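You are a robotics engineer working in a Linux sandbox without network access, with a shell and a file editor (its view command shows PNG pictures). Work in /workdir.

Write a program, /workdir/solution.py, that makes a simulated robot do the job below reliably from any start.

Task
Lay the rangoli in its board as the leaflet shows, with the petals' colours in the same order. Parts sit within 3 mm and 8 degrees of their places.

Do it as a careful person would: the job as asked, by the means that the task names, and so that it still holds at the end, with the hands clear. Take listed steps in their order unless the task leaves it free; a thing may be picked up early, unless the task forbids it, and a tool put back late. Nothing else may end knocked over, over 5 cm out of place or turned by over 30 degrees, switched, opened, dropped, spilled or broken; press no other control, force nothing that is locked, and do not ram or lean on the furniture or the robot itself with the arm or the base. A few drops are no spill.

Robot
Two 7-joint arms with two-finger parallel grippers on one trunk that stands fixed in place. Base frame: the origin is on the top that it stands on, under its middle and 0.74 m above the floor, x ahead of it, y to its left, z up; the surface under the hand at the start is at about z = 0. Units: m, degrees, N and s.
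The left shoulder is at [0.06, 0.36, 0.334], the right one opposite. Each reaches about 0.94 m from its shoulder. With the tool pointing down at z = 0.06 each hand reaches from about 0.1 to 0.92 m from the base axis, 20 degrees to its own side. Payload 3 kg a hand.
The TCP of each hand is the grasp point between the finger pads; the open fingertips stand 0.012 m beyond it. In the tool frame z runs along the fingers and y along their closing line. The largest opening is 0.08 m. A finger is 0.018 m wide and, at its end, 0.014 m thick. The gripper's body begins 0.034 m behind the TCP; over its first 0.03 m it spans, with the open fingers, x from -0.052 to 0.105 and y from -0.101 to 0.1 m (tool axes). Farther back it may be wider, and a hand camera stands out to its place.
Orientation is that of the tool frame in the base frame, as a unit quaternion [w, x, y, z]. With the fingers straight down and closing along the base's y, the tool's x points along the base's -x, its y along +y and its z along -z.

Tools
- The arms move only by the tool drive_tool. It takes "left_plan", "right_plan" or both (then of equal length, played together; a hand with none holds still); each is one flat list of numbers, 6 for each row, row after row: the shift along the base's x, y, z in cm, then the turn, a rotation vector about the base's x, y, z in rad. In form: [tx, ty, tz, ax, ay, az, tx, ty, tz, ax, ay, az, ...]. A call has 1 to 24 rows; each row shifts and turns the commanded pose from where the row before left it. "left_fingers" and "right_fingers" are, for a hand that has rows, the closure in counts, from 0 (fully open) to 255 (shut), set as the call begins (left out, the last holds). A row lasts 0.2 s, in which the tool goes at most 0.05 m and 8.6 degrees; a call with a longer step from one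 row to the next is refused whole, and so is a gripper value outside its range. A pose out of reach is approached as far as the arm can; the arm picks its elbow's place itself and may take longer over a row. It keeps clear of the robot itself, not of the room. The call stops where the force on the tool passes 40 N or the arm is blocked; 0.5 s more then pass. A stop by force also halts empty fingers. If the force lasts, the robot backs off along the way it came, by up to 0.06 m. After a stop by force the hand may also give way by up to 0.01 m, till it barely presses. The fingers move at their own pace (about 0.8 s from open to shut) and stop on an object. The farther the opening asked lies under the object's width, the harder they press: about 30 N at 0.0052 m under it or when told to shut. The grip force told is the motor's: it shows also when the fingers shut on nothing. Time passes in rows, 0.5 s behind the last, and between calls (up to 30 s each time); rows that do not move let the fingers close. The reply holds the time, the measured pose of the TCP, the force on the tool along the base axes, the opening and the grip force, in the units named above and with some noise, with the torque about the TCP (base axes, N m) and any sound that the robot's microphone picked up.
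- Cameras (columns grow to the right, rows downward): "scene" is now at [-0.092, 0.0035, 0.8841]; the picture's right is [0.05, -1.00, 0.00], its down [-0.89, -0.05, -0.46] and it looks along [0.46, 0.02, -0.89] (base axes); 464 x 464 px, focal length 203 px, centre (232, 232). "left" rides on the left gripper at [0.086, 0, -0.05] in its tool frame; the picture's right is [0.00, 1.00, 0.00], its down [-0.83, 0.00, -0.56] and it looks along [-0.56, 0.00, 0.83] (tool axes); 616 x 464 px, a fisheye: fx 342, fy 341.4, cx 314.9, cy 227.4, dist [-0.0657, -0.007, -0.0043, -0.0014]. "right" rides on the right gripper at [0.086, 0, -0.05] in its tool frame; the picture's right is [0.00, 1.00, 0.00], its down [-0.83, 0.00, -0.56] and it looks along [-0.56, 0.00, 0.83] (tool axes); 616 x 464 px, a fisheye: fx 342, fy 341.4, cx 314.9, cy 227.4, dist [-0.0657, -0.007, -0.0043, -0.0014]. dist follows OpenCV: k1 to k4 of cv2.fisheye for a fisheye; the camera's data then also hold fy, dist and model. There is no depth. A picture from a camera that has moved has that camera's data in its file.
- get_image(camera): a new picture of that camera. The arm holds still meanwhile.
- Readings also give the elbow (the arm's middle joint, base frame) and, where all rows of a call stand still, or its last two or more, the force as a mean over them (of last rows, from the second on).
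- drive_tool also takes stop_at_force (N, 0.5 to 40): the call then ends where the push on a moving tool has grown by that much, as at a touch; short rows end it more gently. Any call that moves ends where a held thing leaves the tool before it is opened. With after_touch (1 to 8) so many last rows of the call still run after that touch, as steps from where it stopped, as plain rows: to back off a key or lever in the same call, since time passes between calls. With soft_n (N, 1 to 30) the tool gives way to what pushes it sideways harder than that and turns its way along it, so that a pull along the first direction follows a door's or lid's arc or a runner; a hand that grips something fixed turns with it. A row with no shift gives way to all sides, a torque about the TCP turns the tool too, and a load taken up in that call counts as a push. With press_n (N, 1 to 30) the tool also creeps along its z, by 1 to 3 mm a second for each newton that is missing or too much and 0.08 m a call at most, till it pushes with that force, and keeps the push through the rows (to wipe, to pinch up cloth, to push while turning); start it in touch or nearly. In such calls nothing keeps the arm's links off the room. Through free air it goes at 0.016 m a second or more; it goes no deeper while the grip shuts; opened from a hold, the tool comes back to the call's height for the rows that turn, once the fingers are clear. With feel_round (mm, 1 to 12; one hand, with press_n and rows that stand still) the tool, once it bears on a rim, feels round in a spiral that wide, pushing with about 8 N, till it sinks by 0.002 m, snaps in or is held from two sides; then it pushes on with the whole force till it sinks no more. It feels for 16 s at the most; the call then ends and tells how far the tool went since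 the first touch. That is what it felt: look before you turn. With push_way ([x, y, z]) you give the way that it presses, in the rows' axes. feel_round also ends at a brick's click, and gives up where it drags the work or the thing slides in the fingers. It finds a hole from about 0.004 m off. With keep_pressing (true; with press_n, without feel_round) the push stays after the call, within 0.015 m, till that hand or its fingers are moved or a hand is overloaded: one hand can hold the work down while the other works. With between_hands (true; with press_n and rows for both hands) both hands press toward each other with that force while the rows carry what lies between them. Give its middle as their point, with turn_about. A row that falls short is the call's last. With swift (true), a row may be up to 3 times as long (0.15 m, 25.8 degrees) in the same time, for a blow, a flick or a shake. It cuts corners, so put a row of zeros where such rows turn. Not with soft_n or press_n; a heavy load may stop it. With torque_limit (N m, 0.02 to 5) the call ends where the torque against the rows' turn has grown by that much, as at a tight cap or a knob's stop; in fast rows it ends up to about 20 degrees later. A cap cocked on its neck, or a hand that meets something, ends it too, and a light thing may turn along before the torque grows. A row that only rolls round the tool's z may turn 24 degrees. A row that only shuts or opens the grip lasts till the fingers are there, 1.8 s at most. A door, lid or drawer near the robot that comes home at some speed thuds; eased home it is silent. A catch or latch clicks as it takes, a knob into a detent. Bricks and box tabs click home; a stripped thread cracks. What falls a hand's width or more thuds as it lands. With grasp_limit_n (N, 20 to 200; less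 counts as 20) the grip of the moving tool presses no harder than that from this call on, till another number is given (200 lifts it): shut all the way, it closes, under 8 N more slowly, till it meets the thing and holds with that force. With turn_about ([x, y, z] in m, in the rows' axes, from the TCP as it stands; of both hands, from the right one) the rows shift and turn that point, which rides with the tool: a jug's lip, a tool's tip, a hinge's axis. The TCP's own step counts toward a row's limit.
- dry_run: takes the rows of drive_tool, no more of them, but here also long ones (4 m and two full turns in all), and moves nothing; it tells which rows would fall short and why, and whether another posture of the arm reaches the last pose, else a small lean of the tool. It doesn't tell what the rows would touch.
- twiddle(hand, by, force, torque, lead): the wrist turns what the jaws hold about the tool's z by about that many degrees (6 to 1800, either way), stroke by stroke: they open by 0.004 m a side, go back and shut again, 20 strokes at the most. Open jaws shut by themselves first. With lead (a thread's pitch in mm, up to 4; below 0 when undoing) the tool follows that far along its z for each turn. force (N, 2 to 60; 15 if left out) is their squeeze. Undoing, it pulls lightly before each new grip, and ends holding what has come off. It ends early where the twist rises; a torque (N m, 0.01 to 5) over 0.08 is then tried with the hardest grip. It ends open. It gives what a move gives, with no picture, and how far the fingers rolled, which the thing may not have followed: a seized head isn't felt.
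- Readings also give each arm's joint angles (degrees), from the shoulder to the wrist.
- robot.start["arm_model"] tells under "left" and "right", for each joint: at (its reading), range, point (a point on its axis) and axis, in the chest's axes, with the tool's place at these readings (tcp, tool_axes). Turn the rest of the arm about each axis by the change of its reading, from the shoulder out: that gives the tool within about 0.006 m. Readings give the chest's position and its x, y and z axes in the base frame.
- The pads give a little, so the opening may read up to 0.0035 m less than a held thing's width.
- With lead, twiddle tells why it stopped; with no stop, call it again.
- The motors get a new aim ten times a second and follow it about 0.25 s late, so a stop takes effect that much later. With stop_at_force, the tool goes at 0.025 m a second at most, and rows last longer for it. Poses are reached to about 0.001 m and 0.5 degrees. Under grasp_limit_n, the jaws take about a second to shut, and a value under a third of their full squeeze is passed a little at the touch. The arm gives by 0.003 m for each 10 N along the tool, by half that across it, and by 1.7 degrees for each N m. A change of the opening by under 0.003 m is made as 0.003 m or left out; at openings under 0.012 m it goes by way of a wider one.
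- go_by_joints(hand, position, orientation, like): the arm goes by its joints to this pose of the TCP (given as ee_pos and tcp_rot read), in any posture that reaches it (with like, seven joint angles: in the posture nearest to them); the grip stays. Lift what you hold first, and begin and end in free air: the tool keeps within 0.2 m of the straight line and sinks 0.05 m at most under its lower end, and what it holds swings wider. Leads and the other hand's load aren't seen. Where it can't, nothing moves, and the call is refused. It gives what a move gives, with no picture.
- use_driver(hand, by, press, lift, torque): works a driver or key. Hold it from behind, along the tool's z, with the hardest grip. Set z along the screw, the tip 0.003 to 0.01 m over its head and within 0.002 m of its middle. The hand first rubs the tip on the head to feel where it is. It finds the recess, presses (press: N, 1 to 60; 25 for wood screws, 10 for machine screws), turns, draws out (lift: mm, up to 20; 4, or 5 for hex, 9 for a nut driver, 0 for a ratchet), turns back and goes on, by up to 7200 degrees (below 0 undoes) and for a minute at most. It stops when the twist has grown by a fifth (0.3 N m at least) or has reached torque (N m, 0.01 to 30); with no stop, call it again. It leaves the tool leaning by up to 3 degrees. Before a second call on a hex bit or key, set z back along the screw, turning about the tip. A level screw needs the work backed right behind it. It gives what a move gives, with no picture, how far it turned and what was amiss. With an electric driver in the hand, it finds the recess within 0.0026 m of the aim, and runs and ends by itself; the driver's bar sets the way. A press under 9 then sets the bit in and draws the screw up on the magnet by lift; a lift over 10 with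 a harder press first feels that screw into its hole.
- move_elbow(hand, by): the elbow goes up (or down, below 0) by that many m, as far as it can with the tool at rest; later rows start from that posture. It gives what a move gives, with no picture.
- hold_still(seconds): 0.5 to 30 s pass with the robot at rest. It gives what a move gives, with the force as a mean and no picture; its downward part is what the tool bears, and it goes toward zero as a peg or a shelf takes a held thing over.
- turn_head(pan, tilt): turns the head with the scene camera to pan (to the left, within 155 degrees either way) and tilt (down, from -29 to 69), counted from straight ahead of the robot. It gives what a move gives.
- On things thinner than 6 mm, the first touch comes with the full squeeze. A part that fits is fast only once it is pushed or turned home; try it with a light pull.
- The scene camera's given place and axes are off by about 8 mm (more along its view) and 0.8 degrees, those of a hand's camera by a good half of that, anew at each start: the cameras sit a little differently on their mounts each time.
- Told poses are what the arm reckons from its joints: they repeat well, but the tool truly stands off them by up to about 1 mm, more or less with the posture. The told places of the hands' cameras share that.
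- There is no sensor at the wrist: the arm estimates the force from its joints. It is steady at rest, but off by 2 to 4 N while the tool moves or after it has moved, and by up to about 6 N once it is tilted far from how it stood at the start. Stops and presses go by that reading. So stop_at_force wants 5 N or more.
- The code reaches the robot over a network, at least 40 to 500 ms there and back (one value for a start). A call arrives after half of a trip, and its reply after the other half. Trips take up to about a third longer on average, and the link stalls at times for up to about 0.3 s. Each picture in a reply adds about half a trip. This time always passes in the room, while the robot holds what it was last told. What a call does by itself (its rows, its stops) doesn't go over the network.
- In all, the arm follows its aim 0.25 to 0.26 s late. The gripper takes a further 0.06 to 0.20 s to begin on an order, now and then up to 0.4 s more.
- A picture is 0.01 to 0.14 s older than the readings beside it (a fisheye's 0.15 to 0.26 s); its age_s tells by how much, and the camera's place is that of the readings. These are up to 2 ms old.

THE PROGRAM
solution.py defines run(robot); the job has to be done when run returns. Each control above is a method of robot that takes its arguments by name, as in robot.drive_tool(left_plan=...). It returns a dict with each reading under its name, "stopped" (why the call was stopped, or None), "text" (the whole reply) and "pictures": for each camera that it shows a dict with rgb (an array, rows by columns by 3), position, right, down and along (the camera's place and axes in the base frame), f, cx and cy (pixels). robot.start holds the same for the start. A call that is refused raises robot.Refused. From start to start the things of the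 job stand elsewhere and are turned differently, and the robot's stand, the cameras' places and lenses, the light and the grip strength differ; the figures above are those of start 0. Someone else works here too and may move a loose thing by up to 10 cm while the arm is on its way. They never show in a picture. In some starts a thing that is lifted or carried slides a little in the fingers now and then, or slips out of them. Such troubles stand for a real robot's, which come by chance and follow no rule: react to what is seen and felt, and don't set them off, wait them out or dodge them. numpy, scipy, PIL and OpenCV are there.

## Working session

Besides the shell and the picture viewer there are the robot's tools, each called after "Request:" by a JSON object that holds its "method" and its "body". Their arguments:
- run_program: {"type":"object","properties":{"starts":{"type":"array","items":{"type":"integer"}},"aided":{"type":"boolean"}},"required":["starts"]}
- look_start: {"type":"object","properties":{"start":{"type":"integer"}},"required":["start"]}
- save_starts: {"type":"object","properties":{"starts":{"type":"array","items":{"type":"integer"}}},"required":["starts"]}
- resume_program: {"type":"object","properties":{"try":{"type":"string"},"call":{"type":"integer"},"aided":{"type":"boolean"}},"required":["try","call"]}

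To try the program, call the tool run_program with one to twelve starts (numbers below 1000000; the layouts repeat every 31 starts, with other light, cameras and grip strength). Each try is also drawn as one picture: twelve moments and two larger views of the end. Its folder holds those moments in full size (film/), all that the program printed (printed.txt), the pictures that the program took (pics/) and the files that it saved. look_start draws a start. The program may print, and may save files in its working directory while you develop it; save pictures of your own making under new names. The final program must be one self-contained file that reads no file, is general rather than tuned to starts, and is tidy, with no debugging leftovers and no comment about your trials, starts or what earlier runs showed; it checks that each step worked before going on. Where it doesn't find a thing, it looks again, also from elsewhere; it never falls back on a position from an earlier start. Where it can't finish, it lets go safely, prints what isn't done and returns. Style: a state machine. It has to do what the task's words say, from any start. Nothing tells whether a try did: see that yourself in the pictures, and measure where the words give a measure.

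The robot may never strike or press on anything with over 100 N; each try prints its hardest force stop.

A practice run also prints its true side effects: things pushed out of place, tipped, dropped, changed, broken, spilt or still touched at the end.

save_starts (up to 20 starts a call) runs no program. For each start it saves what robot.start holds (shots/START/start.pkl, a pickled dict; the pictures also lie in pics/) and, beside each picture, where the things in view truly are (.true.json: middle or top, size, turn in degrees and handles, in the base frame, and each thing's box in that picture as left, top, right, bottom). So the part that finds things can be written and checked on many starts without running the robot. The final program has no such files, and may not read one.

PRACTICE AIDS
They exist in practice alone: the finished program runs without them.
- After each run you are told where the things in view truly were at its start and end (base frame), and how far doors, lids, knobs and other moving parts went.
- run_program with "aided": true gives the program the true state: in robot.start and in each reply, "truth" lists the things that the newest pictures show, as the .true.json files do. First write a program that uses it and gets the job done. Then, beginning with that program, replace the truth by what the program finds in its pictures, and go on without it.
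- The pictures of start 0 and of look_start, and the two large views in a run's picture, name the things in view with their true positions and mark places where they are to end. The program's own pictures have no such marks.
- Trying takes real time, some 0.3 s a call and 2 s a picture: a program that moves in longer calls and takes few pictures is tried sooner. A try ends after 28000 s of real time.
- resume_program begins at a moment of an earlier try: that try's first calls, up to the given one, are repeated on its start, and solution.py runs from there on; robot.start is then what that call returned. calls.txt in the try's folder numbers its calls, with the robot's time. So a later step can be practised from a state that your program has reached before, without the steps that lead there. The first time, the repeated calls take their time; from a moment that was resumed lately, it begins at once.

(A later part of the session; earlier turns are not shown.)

```bash
cd /workdir; ls; wc -l src/*.py; cat src/i_job.py
```

```text
__pycache__
build.sh
dev_ba.py
dev_body.py
dev_catch.py
dev_common.py
dev_data.py
dev_eval.py
dev_exp.py
dev_find.py
dev_fit.py
dev_held.py
dev_kin.py
dev_log.py
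dev_old_aided.py
dev_plan.py
dev_probe.py
dev_ref.py
dev_run.py
dev_shape.py
dev_shape2.py
dev_show.sh
dev_sub.py
dev_t.py
dev_t2.py
dev_t3.py
pics
rangoli.py
runs
shots
solution.py
src
start0
  106 src/a_geometry.py
  130 src/b_robot.py
  145 src/c_things.py
   82 src/d_view.py
  332 src/e_planner.py
  182 src/f_board.py
  279 src/g_parts.py
   97 src/h_arms.py
  480 src/i_job.py
 1833 total


# ---------------------------------------------------------------- the job

MOST_SETBACKS, MOST_SURVEYS = 40, 5
ANY_SIDE, THREE_SIDES = range(0, 360, 30), (range(0, 120, 30), range(120, 240, 30), range(240, 360, 30))


class GiveUp(Exception):
    pass


class Job:
    """The state machine. Each state is a method that returns the next one.

    stand_back -> find_board -> calibrate -> read_leaflet -> survey -> choose, and then for each part
    approach -> grasp -> bring -> align -> lower -> release -> check -> choose; at the end inspect -> finish.
    A step that has not worked leads back to choose, if need be by way of dropped, divert or search.
    """

    def __init__(self, robot):
        self.arms, self.world = Arms(robot), World()
        self.planner = Planner(self.world, self.arms.joints, self.arms.can_take)
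        self.cameras = {hand: (np.eye(4), 1) for hand in HANDS}
        self.hand = "right"                 # the one at work; the other is parked
        self.slots = []
        self.spots = self.bare = None       # places round the board, and which of them have been seen bare
        self.errand = None
        self.holding = False                # whether the errand's part is in the fingers
        self.grip = None                    # the tool in that part's frame
        self.looks = None                   # the part in the tool frame, as it showed when that grip was known
        self.target = None                  # the tool pose that sets it down
        self.caught = False                 # whether it has caught on something on the way down
        self.doubt = None                   # a place that wants another look
        self.setbacks = self.surveys = 0

    def run(self):
        state = self.stand_back
        while state:
            try:
                state = state()
            except (GiveUp, self.arms.robot.Refused) as trouble:
                print(f"Giving up: {trouble}")
                state = None if state == self.finish else self.finish

    def setback(self, what, then):
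        print(what)
        self.setbacks += 1
        if self.setbacks > MOST_SETBACKS:
            raise GiveUp("too many setbacks")
        return then

    # ------------------------------------------------------------ moving and looking

    def rise(self, hand, height):
        """Takes a hand straight up, if it is lower than that."""
        aim = self.arms.aim[hand]
        if aim[2, 3] < height - 0.002:
            self.arms.drive(hand, (raised(aim, height - aim[2, 3]), 0.12))

    def travel(self, hand, goal, load=None):
        """Brings an arm into a posture, after parking the other. Returns whether it got there."""
        if hand != self.hand:
            if not self.travel(self.hand, PARKED):
                return False
            self.hand = hand
        for lift in (0, 0.05):
            self.rise(hand, self.arms.aim[hand][2, 3] + lift)
            route = self.planner.route(hand, goal, self.arms.width(hand), load)
            if route and all(self.arms.swing(hand, joints) for joints in route):
                return True
            if self.holding and self.arms.reading["stopped"]:
                break
        return False

    def visit(self, target, distance, yaws=ANY_SIDE, tilts=(25, 10, -5), hands=HANDS):
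        """Brings the camera of the nearest hand that can to where it looks at a target."""
        for hand in sorted(hands, key=lambda hand: np.linalg.norm(target - SHOULDER[hand]) - 0.2 * (hand == self.hand)):
            joints = self.planner.viewpoint(hand, target, distance, yaws, tilts)
            if joints is not None and self.travel(hand, joints):
                return True
        return False

    def picture(self):
        return self.arms.view(self.hand).correct(*self.cameras[self.hand])

    def follow_board(self, view):
        """The board as this picture shows it, or None. If it has been moved, so have the parts on it."""
        world = self.world
        board = measure_board(view, world.board)
        if board is None:
            board = locate_board(view, world.board, 0.12)
        if board is not None and np.abs(carry(board, BOARD_DOTS) - carry(world.board, BOARD_DOTS))[:, :2].max() > 0.004:
            print("The board has been moved")
            for part in world.parts:
                if apart(part.frame, world.board) < BOARD_RADIUS:
                    part.frame = levelled(board) @ np.linalg.inv(world.board) @ part.frame
            world.board = levelled(board)
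        return board

    def observe(self, view=None):
        """Brings the world up to date with a picture. Returns the parts that it shows."""
        view, world = view or self.picture(), self.world
        if apart(view.tool, world.board) < BOARD_RADIUS:
            board = self.follow_board(view)
            if board is not None:
                view.frame = world.board @ np.linalg.inv(board) @ view.frame
        mug = spot_mug(view, world)
        if mug is not None:
            world.mug = mug
        self.bare |= looks_bare(view, world, self.spots)
        before = list(world.parts)
        seen = take_in(view, world, dict.fromkeys((slot.shape, slot.colour) for slot in self.slots))
        for part in before:
            if part not in world.parts and any(slot.takes(part) for slot in self.lacking()):
                self.doubt = part.frame
        return seen

    def unconfirmed(self, slots):
        """Looks at the board, from here and then from other sides. Returns the slots that no picture shows filled."""
        world = self.world
        for yaws in (None, *THREE_SIDES):
            if slots and (yaws is None or self.visit(world.board[:3, 3], 0.2, yaws)):
                for part in world.parts:
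                    if any(slot.takes(part) and apart(part.frame, world.board @ slot.on_board) < 0.01 for slot in slots):
                        part.seen_from = np.inf
                for part in self.observe():
                    for slot in [slot for slot in slots if slot.holds(part, world.board)]:
                        part.frame, part.seen_from = world.board @ slot.on_board, 0
                        slots = [other for other in slots if other is not slot]
        return slots

    def measure_grip(self):
        """Notes how the part that the fingers have just closed on sits in them. Returns whether it shows there.

        The jaws centre it and turn it a little, which the picture tells. Its depth in the picture is
        less sure than where it was seen to stand.
        """
        view, part = self.picture(), self.errand.part
        self.looks = fit_held(view, part, np.linalg.inv(view.tool) @ part.frame)
        if self.looks is None:
            return False
        frame, across = view.tool @ self.looks, view.tool[:3, 1]
        if apart(frame, part.frame) < 0.0035:
            place = part.frame[:3, 3] + across * (across @ (frame - part.frame)[:3, 3])
            frame = join(place, spin(2, yaw_of(frame) - yaw_of(part.frame)) @ part.frame[:3, :3])
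        self.grip = np.linalg.inv(frame) @ view.tool
        return True

    def follow_slide(self, view):
        """Notes how the held part has slid in the fingers. Returns whether it still sits well enough to be laid."""
        part = self.errand.part
        looks = fit_held(view, part, self.looks)
        if looks is None:
            return False
        if slide_of(view, part.shape, self.looks, looks) > 0.0006:
            self.grip, self.looks = self.grip @ self.looks @ np.linalg.inv(looks), looks
        off = self.errand.pick.grip.on_part @ np.linalg.inv(self.grip)
        return lean_of(off) < 7 and -0.0045 < off[2, 3] < 0.002 and np.linalg.norm(off[:2, 3]) < 0.005

    def is_empty(self):
        """Whether the part has left the fingers."""
        if self.arms.reading["stopped"]:
            self.arms.wait(0.5)
        return self.arms.width(self.hand) < 0.012

    # ------------------------------------------------------------ what is left to do

    def open_slots(self):
        return [slot for slot in self.slots if not any(slot.holds(part, self.world.board) for part in self.world.parts)]

    def loose_parts(self):
        return [part for part in self.world.parts if not any(slot.holds(part, self.world.board) for slot in self.slots)]

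    def lacking(self):
        """The slots of whose kind too few parts are known."""
        return [slot for slot in self.slots if sum(map(slot.takes, self.world.parts)) < sum(map(slot.takes, self.slots))]

    # ------------------------------------------------------------ states: getting to know the table

    def stand_back(self):
        for hand in HANDS:
            self.rise(hand, 0.36)
        for hand in HANDS:
            self.hand = hand
            if not self.travel(hand, PARKED):
                raise GiveUp(f"the {hand} arm cannot get out of the way")
        return self.find_board

    def overviews(self):
        """Pictures of the whole table: from the head, then from high above with the hands."""
        yield self.arms.view("scene")
        for pan in (0, 35, -35):
            self.arms.robot.turn_head(pan=pan, tilt=62)
            yield self.arms.view("scene")
        for x, y in grid((0.3, 0.5), (0.2, -0.2)):
            if self.visit(np.array([x, y, 0]), 0.55):
                yield self.picture()

    def find_board(self):
        world = self.world
        for view in self.overviews():
            if world.board is None:
                world.board = spot_board(view, pose(x=0.4), 0.45)
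            if world.leaflet is None:
                world.leaflet = spot_leaflet(view, pose(x=0.55), (0.2, 0.5, 0, 24))
            if world.board is not None and world.leaflet is not None:
                world.unknown_below = MUG_HEIGHT + 0.01
                spots = spread_of((0.38, 0.38, 0), (0.02, 0.02, 1))
                self.spots = spots[np.linalg.norm(spots, axis=1) < 0.38] + world.board[:3, 3]
                self.bare = np.zeros(len(self.spots), bool)
                return self.calibrate
        raise GiveUp("the board or the leaflet is not to be seen")

    def calibrate(self):
        """Looks at the board from several sides with each hand, to learn where its camera truly sits."""
        world = self.world
        for hand in HANDS:
            views = []
            heading = np.degrees(np.arctan2(*(world.board[:3, 3] - SHOULDER[hand])[1::-1]))
            for distance, turn in ((0.3, 180), (0.25, 90), (0.22, -20), (0.3, 45), (0.25, 135), (0.3, -60), (0.35, 90)):
                yaws = heading + MIRROR[hand] * turn + np.array([0, 30, -30])
                if len(views) < 3 and self.visit(world.board[:3, 3], distance, yaws, hands=[hand]):
                    view = self.picture()
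                    board = locate_board(view, world.board, 0.12)
                    if board is not None:
                        views = [(other, seen) for other, seen in views if apart(seen, board) < 0.03] + [(view, board)]
                        world.board = levelled(board)
            if len(views) < 2:
                return self.setback(f"The {hand} hand has had no good look at the board", self.calibrate)
            mount, world.board = calibrate(views, world.board)
            self.cameras[hand] = mount, colour_gains(views)
        return self.read_leaflet

    def read_leaflet(self):
        world = self.world
        for distance, turn in ((0.22, 0), (0.26, 25), (0.26, -25), (0.32, 0), (0.18, 0)):
            target = carry(world.leaflet @ PAGE, PANELS[-1:, :3] * [1, 1, 0])[0]
            if self.visit(target, distance, yaw_of(world.leaflet) + turn + np.array([0, 25, -25]), (-20, -5)):
                view = self.picture()
                leaflet = spot_leaflet(view, world.leaflet, (0.1, 0.1, 0, 8))
                if leaflet is not None:
                    world.leaflet, self.slots = leaflet, read_design(view, leaflet) or []
                if self.slots:
                    world.board = world.board @ pose(yaw=-60 * round((yaw_of(world.board) + 30 - yaw_of(leaflet)) / 60))
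                    print("The leaflet's petals, anticlockwise:", ", ".join(slot.colour for slot in self.slots[2:]))
                    return self.survey
        raise GiveUp("the leaflet cannot be read")

    def survey(self):
        """Looks over the table from above, each time from where most of it is still unseen."""
        world, arms = self.world, self.arms
        self.surveys += 1
        if self.surveys > MOST_SURVEYS:
            raise GiveUp("a part is missing or out of reach")
        cells = grid(np.arange(0.03, 0.72, 0.025), np.arange(-0.85, 0.86, 0.025), [0.01])
        cells = cells[(np.linalg.norm(cells - world.board[:3, 3], axis=1) < 0.66)
                      & (to_trunk(cells) > 0.015) & (world.to_leaflet(cells) > 0.015)]
        unseen, height = np.ones(len(cells), bool), 0.36 - 0.03 * self.surveys
        for part in self.loose_parts():
            part.seen_from = np.inf
        for hand, share in ((self.hand, cells[:, 1] * MIRROR[self.hand] < 0), (OTHER[self.hand], True)):
            lookouts = np.reshape(self.planner.lookouts(hand, height), (-1, 7))
            nearest_first = lookouts[np.argsort(joint_distance(lookouts, arms.joints(hand)))]
            if not any(self.travel(hand, joints) for joints in nearest_first[:3]):
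                continue
            view = self.picture()
            mount = np.linalg.inv(view.tool) @ view.frame
            covers = np.array([overlooks(view, world, cells, tool_pose(hand, joints) @ mount) for joints in lookouts])
            while True:
                if view:
                    self.observe(view)
                    unseen &= ~overlooks(view, world, cells, view.frame)
                gains = (covers & unseen & share).sum(1)
                best = (gains / (1 + 0.3 * joint_distance(lookouts, arms.joints(hand)))).argmax()
                if gains[best] < 4:
                    break
                covers[best] = False
                view = self.travel(hand, lookouts[best]) and self.picture()
        world.unknown_below = 0
        print("To be laid:", ", ".join(map(str, self.loose_parts())))
        return self.choose

    def search(self):
        """Looks round a doubtful place; from further sides as long as a part is lacking."""
        target = levelled(self.doubt, 0.01)[:3, 3]
        for yaws, distance in zip((ANY_SIDE, *THREE_SIDES), (0.25, 0.3, 0.2, 0.3)):
            if self.visit(target, distance, yaws):
                self.observe()
                if not self.lacking():
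                    break
        self.doubt = None
        return self.choose

    # ------------------------------------------------------------ states: laying one part

    def choose(self):
        """Picks the next errand. Stray parts on the board go first, then the parts in the leaflet's order."""
        world, planner = self.world, self.planner
        open_slots, loose = self.open_slots(), self.loose_parts()
        if self.doubt is not None:
            return self.search
        if not open_slots:
            return self.inspect
        due = [slot for slot in open_slots if slot.shape is open_slots[0].shape]
        strays = [part for part in loose if apart(part.frame, world.board) < BOARD_RADIUS + 0.005]
        parts = sorted(strays, key=lambda part: part.frame[2, 3])[-1:] or [
            part for part in loose if any(slot.takes(part) for slot in due)]
        neighbours = [other for other in loose if other not in parts
                      and any(apart(other.frame, part.frame) < 0.09 for part in parts)]
        spots = self.spots[self.bare, :2]
        errand = cheapest(planner.laying(part, due, self.hand) for part in parts if len(strays) < 2)
        if errand and errand.cost > AWKWARD:
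            errand = cheapest([errand, planner.shifting(errand.part, open_slots, spots)])
        self.errand = (errand or cheapest(planner.shifting(part, open_slots, spots) for part in parts)
                       or cheapest(planner.shifting(part, open_slots, spots) for part in neighbours))
        return self.approach if self.errand else self.survey

    def approach(self):
        """Goes to above the part and makes sure from close by that it lies as expected."""
        errand, part = self.errand, self.errand.part
        if not self.travel(errand.hand, errand.pick_joints):
            self.planner.failed.append((errand.hand, errand.pick.top, errand.pick_joints))
            return self.setback(f"The hand cannot get to the {part}", self.choose)
        expected, part.seen_from = part.frame, np.inf
        if part not in self.observe():
            self.world.parts = [other for other in self.world.parts if other is not part]
            self.planner.failed.append((errand.hand, errand.pick.top, errand.pick_joints))
            self.doubt = expected if self.lacking() else None
            return self.setback(f"The {part} is not where it was", self.choose)
        errand.pick = self.planner.pick_reach(errand.hand, part, errand.pick.grip)
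        if errand.pick is None or apart(part.frame, expected) > 0.012:
            return self.setback(f"The {part} has to be taken in another way", self.choose)
        return self.grasp

    def grasp(self):
        arms, hand, part, pick = self.arms, self.hand, self.errand.part, self.errand.pick
        top = arms.aim[hand]
        if not arms.in_reach(hand, pick.tool):
            self.planner.failed.append((hand, pick.tool, arms.joints(hand)))
            return self.setback(f"The hand cannot get down to the {part}", self.choose)
        arms.drive(hand, (raised(pick.tool, 0.03), 0.025), (raised(pick.tool, 0.016), 0.025), (pick.tool, 0.015),
                   feeling=True, opening=pick.opening)
        if arms.tool(hand)[2, 3] < pick.tool[2, 3] + 0.003:
            arms.fingers(hand, 0)
            pinched = part.shape.width - 0.007 < arms.width(hand) < pick.grip.width + 0.005
            if pinched and (not self.errand.slot or self.measure_grip()):
                self.holding, self.caught = True, False
                self.world.parts.remove(part)
                arms.drive(hand, (raised(arms.aim[hand], 0.03), 0.1), (top, 0.12))
                return self.bring
            arms.fingers(hand, pick.opening)
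        arms.drive(hand, (raised(arms.aim[hand], 0.03), 0.1), (top, 0.12))
        self.planner.failed.append((hand, pick.tool, arms.joints(hand)))
        self.doubt = part.frame
        return self.setback(f"The fingers have not got hold of the {part}", self.choose)

    def bring(self):
        """Carries the part to above its goal."""
        errand, grip = self.errand, self.errand.pick.grip
        load = errand.part.balls()
        load[:, :3] = carry(np.linalg.inv(grip.on_part), load[:, :3])
        for _ in range(4):
            if self.is_empty():
                return self.dropped
            joints, reach = self.planner.hover(self.hand, errand.part, grip, errand.goal)
            if reach is None:
                break
            if self.travel(self.hand, joints, load):
                self.target = reach.tool
                if not errand.slot:
                    self.grip = reach.grip.on_part
                return self.align if errand.slot else self.lower
            if not self.is_empty():
                self.planner.failed.append((self.hand, reach.top, joints))
        return self.setback(f"There is no way to bring the {errand.part} to its place", self.divert)

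    def align(self):
        """Measures the held part and its slot in one picture, and so where the tool has to go."""
        errand, part, world = self.errand, self.errand.part, self.world
        view = self.picture()
        well_held, board = self.follow_slide(view), self.follow_board(view)
        if not well_held:
            self.arms.wait(0.5)
        if self.is_empty():
            return self.dropped
        if board is None:
            self.doubt = world.board
            return self.setback("The board is not to be seen", self.divert)
        if not well_held:
            return self.setback(f"The {part} has slid in the fingers", self.divert)
        goal, errand.goal = board @ errand.slot.on_board, world.board @ errand.slot.on_board
        dish = part.shape is LIGHT and fit_part(view, DISH, "red", (board @ pose(z=BOARD_TOP))[None], LYING)
        if dish:
            goal = dish.frame @ pose(z=DISH_FLOOR)
        if part.shape.round:
            goal = goal @ pose(yaw=yaw_of(view.tool @ np.linalg.inv(self.grip)) - yaw_of(goal))
        self.target = goal @ self.grip
        if apart(self.target, view.tool) > 0.035:
            return self.setback("The place has moved", self.bring)
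        return self.lower

    def lower(self):
        """Feels its way down with the part. If that catches on a rim, it is lifted and measured once more."""
        arms, hand, target, errand = self.arms, self.hand, self.target, self.errand
        top = arms.aim[hand]
        if not arms.in_reach(hand, raised(target, 0.04), target):
            self.planner.failed.append((hand, target, arms.joints(hand)))
            return self.setback(f"The hand cannot get down with the {errand.part}", self.bring)
        if arms.drive(hand, (raised(target, 0.045), 0.1), (raised(target, 0.025 if errand.slot else 0.04), 0.1)):
            arms.drive(hand, (raised(target, 0.012), 0.025), (raised(target, 0.007), 0.02), (target, 0.006), feeling=True)
        short = arms.tool(hand)[2, 3] - target[2, 3]
        if self.is_empty():
            return self.dropped
        if short < (0.0018 if errand.slot else 0.03):
            return self.release
        arms.drive(hand, (raised(arms.aim[hand], 0.03), 0.08), (top, 0.12))
        again, self.caught = self.caught or not errand.slot, True
        return self.setback(f"The {errand.part} has caught on something", self.divert if again else self.align)

    def release(self):
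        arms, hand, part = self.arms, self.hand, self.errand.part
        part.frame, part.seen_from = self.target @ np.linalg.inv(self.grip), np.inf
        arms.fingers(hand, arms.width(hand) + 0.008)
        self.holding = False
        self.world.parts.append(part)
        self.rise(hand, max(CARRY_HEIGHT, arms.aim[hand][2, 3] + 0.06))
        return self.check

    def check(self):
        part, slot = self.errand.part, self.errand.slot
        if slot is None:
            if part not in self.observe():
                self.doubt = part.frame
            return self.setback(f"The {part} has been set aside for a better grip", self.choose)
        if self.unconfirmed([slot]):
            return self.setback(f"The {slot} is not seen to lie right", self.choose)
        print(f"Laid: the {slot}")
        return self.choose

    def divert(self):
        """Gives up the errand's goal for a free spot on the table, or for where the part has come from."""
        errand, part = self.errand, self.errand.part
        spots = self.planner.spots_for(part, self.spots[self.bare, :2], self.hand, [self.hand], errand.goal[:2, 3])
        yaw = yaw_of(self.arms.aim[self.hand] @ np.linalg.inv(errand.pick.grip.on_part))
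        for goal in [pose(*spot, yaw=yaw + turn) for turn in (0, 45, -45) for spot in spots] + [part.frame]:
            if apart(goal, errand.goal) > 0.01 and self.planner.hover(self.hand, part, errand.pick.grip, goal)[1]:
                errand.goal, errand.slot = goal, None
                return self.bring
        raise GiveUp(f"there is no place to put the {part} down")

    def dropped(self):
        self.holding, self.doubt = False, self.arms.tool(self.hand)
        self.rise(self.hand, CARRY_HEIGHT)
        self.arms.fingers(self.hand, FULL_OPENING)
        return self.setback(f"The {self.errand.part} has slipped out of the fingers", self.choose)

    # ------------------------------------------------------------ states: the end

    def inspect(self):
        """A last look at all the parts but the dish, which the tea light hides."""
        self.visit(self.world.board[:3, 3], 0.2)
        for slot in self.unconfirmed(self.slots[1:]):
            print(f"The {slot} is not seen to lie right")
        return self.setback("The rangoli has to be mended", self.choose) if self.open_slots() else self.finish

    def finish(self):
        arms, hand = self.arms, self.hand
        if self.holding:
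            arms.drive(hand, (raised(arms.aim[hand], 0.015 - arms.aim[hand][2, 3]), 0.025), feeling=True)
            arms.fingers(hand, arms.width(hand) + 0.008)
            self.holding = False
        self.rise(hand, CARRY_HEIGHT)
        self.travel(hand, PARKED)
        undone = ", ".join(map(str, self.open_slots())) if self.slots else "all of the rangoli"
        print(f"Not laid: {undone}" if undone else "The rangoli is laid")


def run(robot):
    Job(robot).run()
```

```bash
cd /workdir; cat src/g_parts.py; cat dev_run.py
```

```text
# ---------------------------------------------------------------- finding the parts

class Marks:
    """Level contours of a part that show in a picture.

    Each is given with the range of slopes in which it shows: how far the camera stands out beyond it, over its height.
    It is either the edge of the part's colour or a white line on it.
    """

    def __init__(self, *contours, width=0.0009):
        self.width = width
        self.points = np.vstack([points for points, _, _ in contours])
        self.along = np.vstack([np.roll(points, -1, 0) - np.roll(points, 1, 0) for points, _, _ in contours])
        self.along /= np.linalg.norm(self.along, axis=1, keepdims=True)
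        self.outward = np.cross(self.along, [0, 0, 1])
        self.slopes = np.array([slopes for points, slopes, _ in contours for _ in points])
        self.line = np.array([kind == "line" for points, _, kind in contours for _ in points])

    def showing(self, view, frames):
        to_camera = carry(np.linalg.inv(frames), view.place[None]) - self.points
        slope = (to_camera * self.outward).sum(-1) / np.maximum(to_camera[..., 2], 0.003)
        behind_rim = (np.abs(frames[..., 2, 3:] - RIM_TOP) < 0.014) & (self.points[:, 2] < 0.006)
        return (slope > self.slopes[:, 0]) & (slope < self.slopes[:, 1]) & ~behind_rim


NEAR_SIDE, FAR_SIDE, FAR_IF_STEEP, ALL_ROUND = (0.02, np.inf), (-np.inf, 0.02), (-0.6, 0.02), (-np.inf, np.inf)
MARKS = {
    LARGE: Marks((teardrop(0.02885, 0.0197, 0.0201, 36, 1.0, -0.0007), ALL_ROUND, "line"),
                 (teardrop(0.0336, 0.0244, 0.0042, 36, 0.88), NEAR_SIDE, "edge"),
                 (teardrop(0.0336, 0.0242, 0.0182, 36, 0.88), FAR_IF_STEEP, "edge")),
    SMALL: Marks((teardrop(0.0162, 0.0106, 0.0202, 32, 1.05, -0.0008), ALL_ROUND, "line"),
                 (teardrop(0.0207, 0.0151, 0.0041, 32, 0.89), NEAR_SIDE, "edge"),
                 (teardrop(0.0206, 0.0146, 0.019, 32, 0.89), FAR_IF_STEEP, "edge")),
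    DISH: Marks((circle(0.0259, 0.0018, 48), NEAR_SIDE, "edge"), (circle(0.026, 0.0198, 48), FAR_SIDE, "edge"),
                (circle(0.0197, 0.0198, 20)[::-1], ALL_ROUND, "edge")),
    LIGHT: Marks((circle(0.0186, 0.0019, 32), NEAR_SIDE, "edge"), (circle(0.0184, 0.0172, 48), ALL_ROUND, "edge"))}
CLOSE_MARKS = {         # from close by, both edges of a petal's white line show in its colour, whatever lies behind it
    LARGE: Marks((teardrop(0.0269, 0.0178, 0.0204, 36, 0.96, -0.0014), ALL_ROUND, "edge"),
                 (teardrop(0.0298, 0.02085, 0.02, 36, 0.93, -0.0007)[::-1], (-np.inf, 0.5), "edge"),
                 (teardrop(0.033, 0.02515, 0.0036, 36, 0.93, 0.0001), NEAR_SIDE, "edge"), width=0),
    SMALL: Marks((teardrop(0.0144, 0.00895, 0.0205, 32, 1.09, -0.0013), ALL_ROUND, "edge"),
                 (teardrop(0.0173, 0.0119, 0.0203, 32, 0.97, -0.00065)[::-1], (-np.inf, 0.5), "edge"),
                 (teardrop(0.02055, 0.0156, 0.00405, 32, 0.92, 0.0001), NEAR_SIDE, "edge"), width=0)}
FLAME, FLAME_WEIGHT = np.array([0, 0, 0.0238]), 30         # its middle, and for how many marks it counts
LYING = np.array([0.005, 0.005, 0.0001, 10, 0.1, 0.1])      # what a part's pose may be off by, for adjust()
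PERCHED = np.array([0.005, 0.005, 0.002, 10, 4, 4])
HELD = np.array([0.004, 0.004, 0.0015, 8, 3, 3])


def likeliest(view, shape, colour, frames):
    """The few of many poses at which a part covers its colour best and its marks stand out."""
    marks = MARKS[shape]
    inner, outer = (view.project(carry(frames, marks.points + np.where(marks.line, *by)[:, None] * marks.outward))
                    for by in ((0, -0.002), (-0.003, 0.0025)))
    own, white = ([read_pixels(view.paint(name), pixels) for pixels in (inner, outer)] for name in (colour, "white"))
    shown = read_pixels(view.clear, inner) * read_pixels(view.clear, outer)
    edges = marks.showing(view, frames) & ~marks.line
    level = np.percentile(own[0], 95) + 1e-6
    covered = np.minimum(np.where(marks.line, own[1], own[0]) / level, 0.4)
    contrast = edges * (own[0] - own[1]) / level + marks.line * (white[0] - white[1]) / np.percentile(white[0], 95)
    frames = frames[np.argsort(-(shown * (contrast + 1.5 * covered)).sum(1))]
    for _ in range(3):
        if len(frames):
            yield frames[0]
            frames = frames[np.linalg.norm(carry(frames, marks.points) - carry(frames[0], marks.points), axis=-1).max(1) > 0.006]


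def trace(view, marks, colour, frame, reach):
    """Looks for a part's marks across their expected places.

    Returns the marks in view, the pixels where they were found, the directions looked in, and their strengths.
    """
    points = carry(frame, marks.points)
    pixels = view.project(points)
    across = (view.project(carry(frame, marks.points + 1e-4 * marks.along)) - pixels) @ [[0, 1], [-1, 0]]
    across /= np.linalg.norm(across, axis=1, keepdims=True)
    scale = view.scale(frame[:3, 3])
    width = max(marks.width * scale, 1.2)
    steps = np.linspace(-1, 1, 21) * max(reach * scale, 1.5)

    def profile(image, shift):
        return read_pixels(image, pixels[:, None] + (steps + shift)[:, None] * across[:, None])

    own, white = view.paint(colour), view.paint("white")
    response = np.where(marks.line[:, None],
                        profile(white, 0) - (profile(white, 1.7 * width) + profile(white, -1.7 * width)) / 2,
                        profile(own, -width) - profile(own, width))
    weights = np.clip(response - 0.7 * response.max(1, keepdims=True), 1e-9, None)
    found = pixels + (weights @ steps / weights.sum(1))[:, None] * across
    shown = marks.showing(view, frame) & profile(view.clear, 0)[:, 5:-5].all(1)
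    return shown, found, across, response.max(1)


def sight_flame(view, frame):
    """The pixel in the middle of the tea light's flame."""
    axis, scale = view.project(carry(frame, FLAME + grid([0], [0], np.linspace(-0.0033, 0.0077, 6)))), view.scale(frame[:3, 3])
    pixels = axis.mean(0) + spread_of((0.014, 0.014), (0.0005, 0.0005)) * scale
    pixels = pixels[np.linalg.norm(pixels[:, None] - axis, axis=-1).min(1) < 0.0065 * scale]
    yellow = purity(read_pixels(view.rgb, pixels), "yellow")
    weights = np.clip(yellow / max(np.percentile(yellow, 92), 0.05) - 0.3, 1e-9, 0.3)
    return weights @ pixels / weights.sum()


def refine(view, shape, colour, start, spread):
    """A part's pose near a good guess, and the share of its marks that were found where they belong."""
    close_by = view.scale(start[:3, 3]) > 1700 and not shape.round
    marks, frame = (CLOSE_MARKS if close_by else MARKS)[shape], start
    level = np.percentile(view.sample(view.paint(colour), carry(frame, face_of(shape))), 70)
    for reach in (0.003, 0.002, 0.0012):
        shown, found, across, strength = trace(view, marks, colour, frame, reach)
        used = shown & (strength > 0.1 * level)
        if used.sum() < 12:
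            return frame, 0.0
        points, found, across = marks.points[used], found[used], across[used]
        if shape is LIGHT:
            points, found, across = (np.vstack([edges, np.resize(flame, (FLAME_WEIGHT, edges.shape[1]))]) for edges, flame
                                     in ((points, FLAME), (found, sight_flame(view, frame)), (across, np.eye(2))))

        def misfit(trial):
            return ((view.project(carry(trial, points)) - found) * across).sum(-1)

        frame = adjust(start, misfit, spread)
    close = np.abs(misfit(frame)[:used.sum()]) < max(0.0006 * view.scale(frame[:3, 3]), 0.7)
    return frame, close.sum() / max(shown.sum(), 0.7 * marks.showing(view, frame).sum())


def face_of(shape):
    """Points on a part's top that are of its own colour."""
    radius = (0.43 if shape is DISH else 0.27) * shape.width
    return circle(radius, shape.height - 0.001, 14) * [shape.length / shape.width, 1, 1]


def shows_colour(view, shape, colour, frame):
    """Whether the picture has a part's colour at this pose; of the tea light, also its flame."""
    points = face_of(shape)
    if shape is LIGHT:
        flame = purity(view.sample(view.rgb, carry(frame, grid([0], [0], [0.022, 0.025, 0.028]))), "yellow")
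        return flame.max() > 0.1 and np.median(saturation(view.sample(view.rgb, carry(frame, points)))) < 0.25
    rgb = view.sample(view.rgb, carry(frame, np.vstack([points, points - [0, 0, 0.009]])))
    purities = {name: np.percentile(purity(rgb, name), 70) for name in HUES}
    return max(purities, key=purities.get) == colour and purities[colour] > (0.36 if colour == "red" else 0.15)


def fit_part(view, shape, colour, frames, spread):
    """The part near one of these poses, or None."""
    best, best_share = None, 0.5
    for start in likeliest(view, shape, colour, frames):
        frame, share = refine(view, shape, colour, start, spread)
        if share > best_share and shows_colour(view, shape, colour, frame):
            best, best_share = Part(shape, colour, frame, np.linalg.norm(frame[:3, 3] - view.place), share), share
        if best_share > 0.75:
            break
    if best and shape is DISH:
        turns = pose(yaw=np.arange(-15, 15, 1.5))
        turn = turns[view.sample(view.paint("yellow"), carry(best.frame @ turns, DISH_DOTS)).sum(1).argmax()]
        exact = fit_dots(view, "yellow", DISH_DOTS, best.frame @ turn, spread, 6)
        if exact is not None:
            best.frame = exact @ turn.T
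    return best


def well_seen(view, world, points):
    offsets = view.place - points
    distance = np.linalg.norm(offsets, axis=-1)
    return (distance < 0.48) & (offsets[..., 2] > np.minimum(0.5, 2.2 * distance) * distance) & view.sees(points, world)


def overlooks(view, world, points, frame):
    """Whether parts at these points show whole and plainly when the view's camera is at a pose."""
    offsets = frame[:3, 3] - points
    distance = np.linalg.norm(offsets, axis=-1)
    inner = cv2.erode(view.clear, np.ones((41, 41), np.uint8), borderValue=0)
    return ((distance < 0.44) & (offsets[:, 2] > 0.6 * distance)
            & (view.sample(inner, points, frame) > 0) & view.sees(points, world, frame))


def plan_beneath(view, height, step):
    """A level raster of points round the camera."""
    steps = np.arange(-0.48, 0.48, step)
    return (grid(steps, steps, [height]) + [*view.place[:2], 0]).reshape(len(steps), len(steps), 3)


def blobs(view, world, shape, colour):
    """Places where a patch of about a part's size and colour shows, with the strongest first."""
    cells = plan_beneath(view, 0.011, 0.004)
    cells[np.linalg.norm(cells[..., :2] - world.board[:2, 3], axis=-1) < BOARD_RADIUS, 2] += BOARD_TOP
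    pixels = view.project(cells)
    own = cv2.morphologyEx(read_pixels(view.paint(colour), pixels), cv2.MORPH_CLOSE, np.ones((5, 5)))
    core, around = (cv2.GaussianBlur(own, (0, 0), share * shape.width / 0.004) for share in (0.4, 0.9))
    strength = (core - around) / (cv2.GaussianBlur(read_pixels(view.rgb, pixels).max(-1), (0, 0), 2) + 40)
    peaks = (strength > 0.04) & (strength == cv2.dilate(strength, np.ones((7, 7))))
    if shape is LIGHT:
        peaks &= cv2.dilate(purity(read_pixels(view.rgb, pixels), "yellow"), np.ones((9, 9))) > 0.1
    places = cells[peaks][np.argsort(-strength[peaks])]
    return places[well_seen(view, world, places) & (np.linalg.norm(places - world.board[:3, 3], axis=1) < 0.75)]


def fit_standing(view, world, shape, colour, near, span, turn):
    """A part that stands on the table or on the board near a pose, or None."""
    foot = world.foot_height(near[:3, 3], shape)
    changes = spread_of((span, span, 0, 0 if shape.round else turn), (0.0035, 0.0035, 1, 12))
    return fit_part(view, shape, colour, levelled(near, foot) @ pose(*changes.T), PERCHED if foot else LYING)


def fit_held(view, part, expected):
    """The pose at which a held part shows, or None. It may have slid in the fingers from the expected one.

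    If it has not, the expected pose has a say in how far off it is, of which a picture tells least.
    """
    slides = view.tool @ pose(*spread_of((0.009, 0.003, 0.009, 12, 32), (0.003, 0.003, 0.003, 6, 8)).T)
    near, far = (fit_part(view, part.shape, part.colour, frames, HELD)
                 for frames in (expected[None], slides @ np.linalg.inv(view.tool) @ expected))
    held = far if far and (not near or far.sureness > near.sureness + 0.15) else near
    if not held:
        return None
    seen, meant = (carry(frame, grid([0], [0], [0.01]))[0] for frame in (held.frame, expected))
    sight = (seen - view.place) / np.linalg.norm(seen - view.place)
    if abs(np.cross(sight, view.tool[:3, 1]) @ (meant - seen)) < 0.0015:
        held.frame[:3, 3] += sight * (sight @ (meant - seen)) * (0.7 if part.shape is LIGHT else 0.3)
    return held.frame


def hidden_by(view, points, parts):
    """Whether parts stand between points and the camera."""
    towards = (view.place - points) / (view.place[2] - points[:, 2:])
    rays = points + np.linspace(0.001, 0.04, 9)[:, None, None] * towards
    return to_posts(rays, [post for part in parts for post in part.posts()]).min(0) < 0


def take_in(view, world, kinds):
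    """Brings the world's parts up to date with a picture. Returns those that it shows."""
    seen = []
    for part in list(world.parts):
        face = carry(part.frame, face_of(part.shape)) + [0, 0, 0.003]
        others = [other for other in world.parts if other is not part]
        covered = part.shape is DISH and any(apart(other.frame, part.frame) < 0.01 for other in others)
        if covered or (well_seen(view, world, face) & ~hidden_by(view, face, others)).mean() < 0.7:
            continue
        fresh = fit_standing(view, world, part.shape, part.colour, part.frame, 0.007, 24)
        if fresh:
            seen.append(part)
            if fresh.seen_from < 1.1 * part.seen_from or apart(fresh.frame, part.frame) > 0.002 + 0.012 * fresh.seen_from:
                part.frame, part.seen_from = fresh.frame, fresh.seen_from
        elif not shows_colour(view, part.shape, part.colour, part.frame):
            world.parts.remove(part)
    for shape, colour in kinds:
        for place in blobs(view, world, shape, colour):
            known = [part for part in world.parts if part in seen or part.seen_from < 0.8 * np.linalg.norm(place - view.place)]
            if hidden_by(view, place[None], [part for part in known if shape is not LIGHT or part.shape is not DISH])[0]:
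                continue
            middle = view.ground(view.project(place), world.foot_height(place, shape) + 0.011)[0]
            fresh = fit_standing(view, world, shape, colour, pose(*middle), 0.0175, 174)
            if fresh:
                same = [part for part in world.parts if part.shape is shape and apart(part.frame, fresh.frame) < 0.8 * shape.width]
                if not any(part in seen for part in same):
                    world.parts = [part for part in world.parts if part not in same] + [fresh]
                    seen.append(fresh)
    return seen


def spot_mug(view, world):
    """The middle of the mug's dark rim, or None."""
    cells = plan_beneath(view, MUG_HEIGHT, 0.0025)
    brightness = view.sample(view.paint("white"), cells)
    around = cv2.morphologyEx(brightness, cv2.MORPH_CLOSE, np.ones((5, 5)))
    lines = np.minimum(5 * (around - brightness) / (around + 20), 1) * view.sample(view.clear, cells)
    radii = np.linalg.norm(spread_of((0.05, 0.05), (0.0025, 0.0025)), axis=1).reshape(41, 41)
    rim, inside = np.exp(-((radii - MUG_RADIUS) / 0.0015) ** 2), radii < MUG_RADIUS - 0.008
    scores = cv2.filter2D(lines, -1, rim / rim.sum() - 2 * inside / inside.sum())
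    places = cells[scores > 0.43][np.argsort(-scores[scores > 0.43])]
    places = places[view.sees(places, world) & (np.linalg.norm(places - world.board[:3, 3], axis=1) > 2 * BOARD_RADIUS)]
    return places[0] if len(places) else None


def looks_bare(view, world, spots):
    """Whether the table shows nothing but its even top round these spots."""
    brightness = view.sample(view.paint("white"), spots[:, None] + spread_of((0.04, 0.04, 0), (0.01, 0.01, 1)))
    low, high = np.percentile(brightness, (3, 97), axis=1)
    return well_seen(view, world, spots) & (low > 0.7 * high)
import sys,time,contextlib,traceback,pickle
sys.path.insert(0,'/workdir')
import rangoli
from rangoli import *
from dev_plan import parts_from
from dev_log import Logged
np.set_printoptions(precision=3,suppress=True,linewidth=200)
def things(R):
    T=R.truth
    return (T['things'] if isinstance(T,dict) else T) or []
def nearest(R,part,frame):
    c=[p for p in parts_from(things(R)) if (p.shape,p.colour)==(part.shape,part.colour)]
    return min(c,key=lambda p:apart(p.frame,frame)) if c else None
def diff(p,frame,shape):
    return '%s %s'%(((frame-p.frame)[:3,3]*1000).round(1), '' if shape.round else round(wrap(yaw_of(frame)-yaw_of(p.frame)),1)) if p else 'none'
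def traced(job,R):
    state=job.stand_back; t0=time.time()
    while state:
        name=state.__name__; R.tag=name; e=job.errand; n=len(R.log)-1
        if name=='approach': print(f'[{n}] {time.time()-t0:.0f}s',e.part,e.part.frame[:2,3],e.hand,'->',e.slot or e.goal[:2,3],'tilt',round(180-lean_of(e.pick.tool)),e.pick_joints.round())
        elif name not in('grasp','bring','align','lower','release','check','choose'): print(f'[{n}] {time.time()-t0:.0f}s',name)
        looks=job.looks
        try: nxt=state()
        except (GiveUp,R.Refused) as t:
            print('GIVING UP',t); nxt=None if state==job.finish else job.finish
        if name=='calibrate':
            print('     mounts',[(m[:3,3]*1000).round(1) for m,_ in job.cameras.values()],'board',job.world.board[:2,3])
        if name=='survey': print('     mug',job.world.mug,'bare',job.bare.sum(),'parts',len(job.world.parts))
        if R.truth:
            if name=='approach' and nxt==job.grasp: print('     seen-true',diff(nearest(R,e.part,e.part.frame),e.part.frame,e.part.shape))
            if name=='align' and job.holding:
                f=job.arms.tool(job.hand)@np.linalg.inv(job.grip); print('     held-true',diff(nearest(R,e.part,f),f,e.part.shape),'lean %.1f'%lean_of(f),'target-nominal',((job.target@np.linalg.inv(job.grip)-e.goal)[:3,3]*1000).round(1) if job.target is not None else '')
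        if name=='align' and job.looks is not looks: print('     SLID',((job.looks-looks)[:3,3]*1000).round(1),Rotation.from_matrix((job.looks@np.linalg.inv(looks))[:3,:3]).as_euler('ZYX',degrees=True).round(1))
        if name=='lower': print('     down',((job.arms.tool(job.hand)-job.target)[:3,3]*1000).round(1),job.arms.reading[job.hand+'_contact_force'])
        state=nxt
    print('clock',job.arms.reading['clock'],'calls',len(R.log),'setbacks',job.setbacks,f'{time.time()-t0:.0f}s')
def run(robot):
    R=Logged(robot)
    with open('out.txt','w',buffering=1) as f, contextlib.redirect_stdout(f):
        try: traced(Job(R),R)
        except BaseException: traceback.print_exc(file=f)
        finally: R.save()
    print(''.join(open('out.txt').readlines()[-2:]))
```

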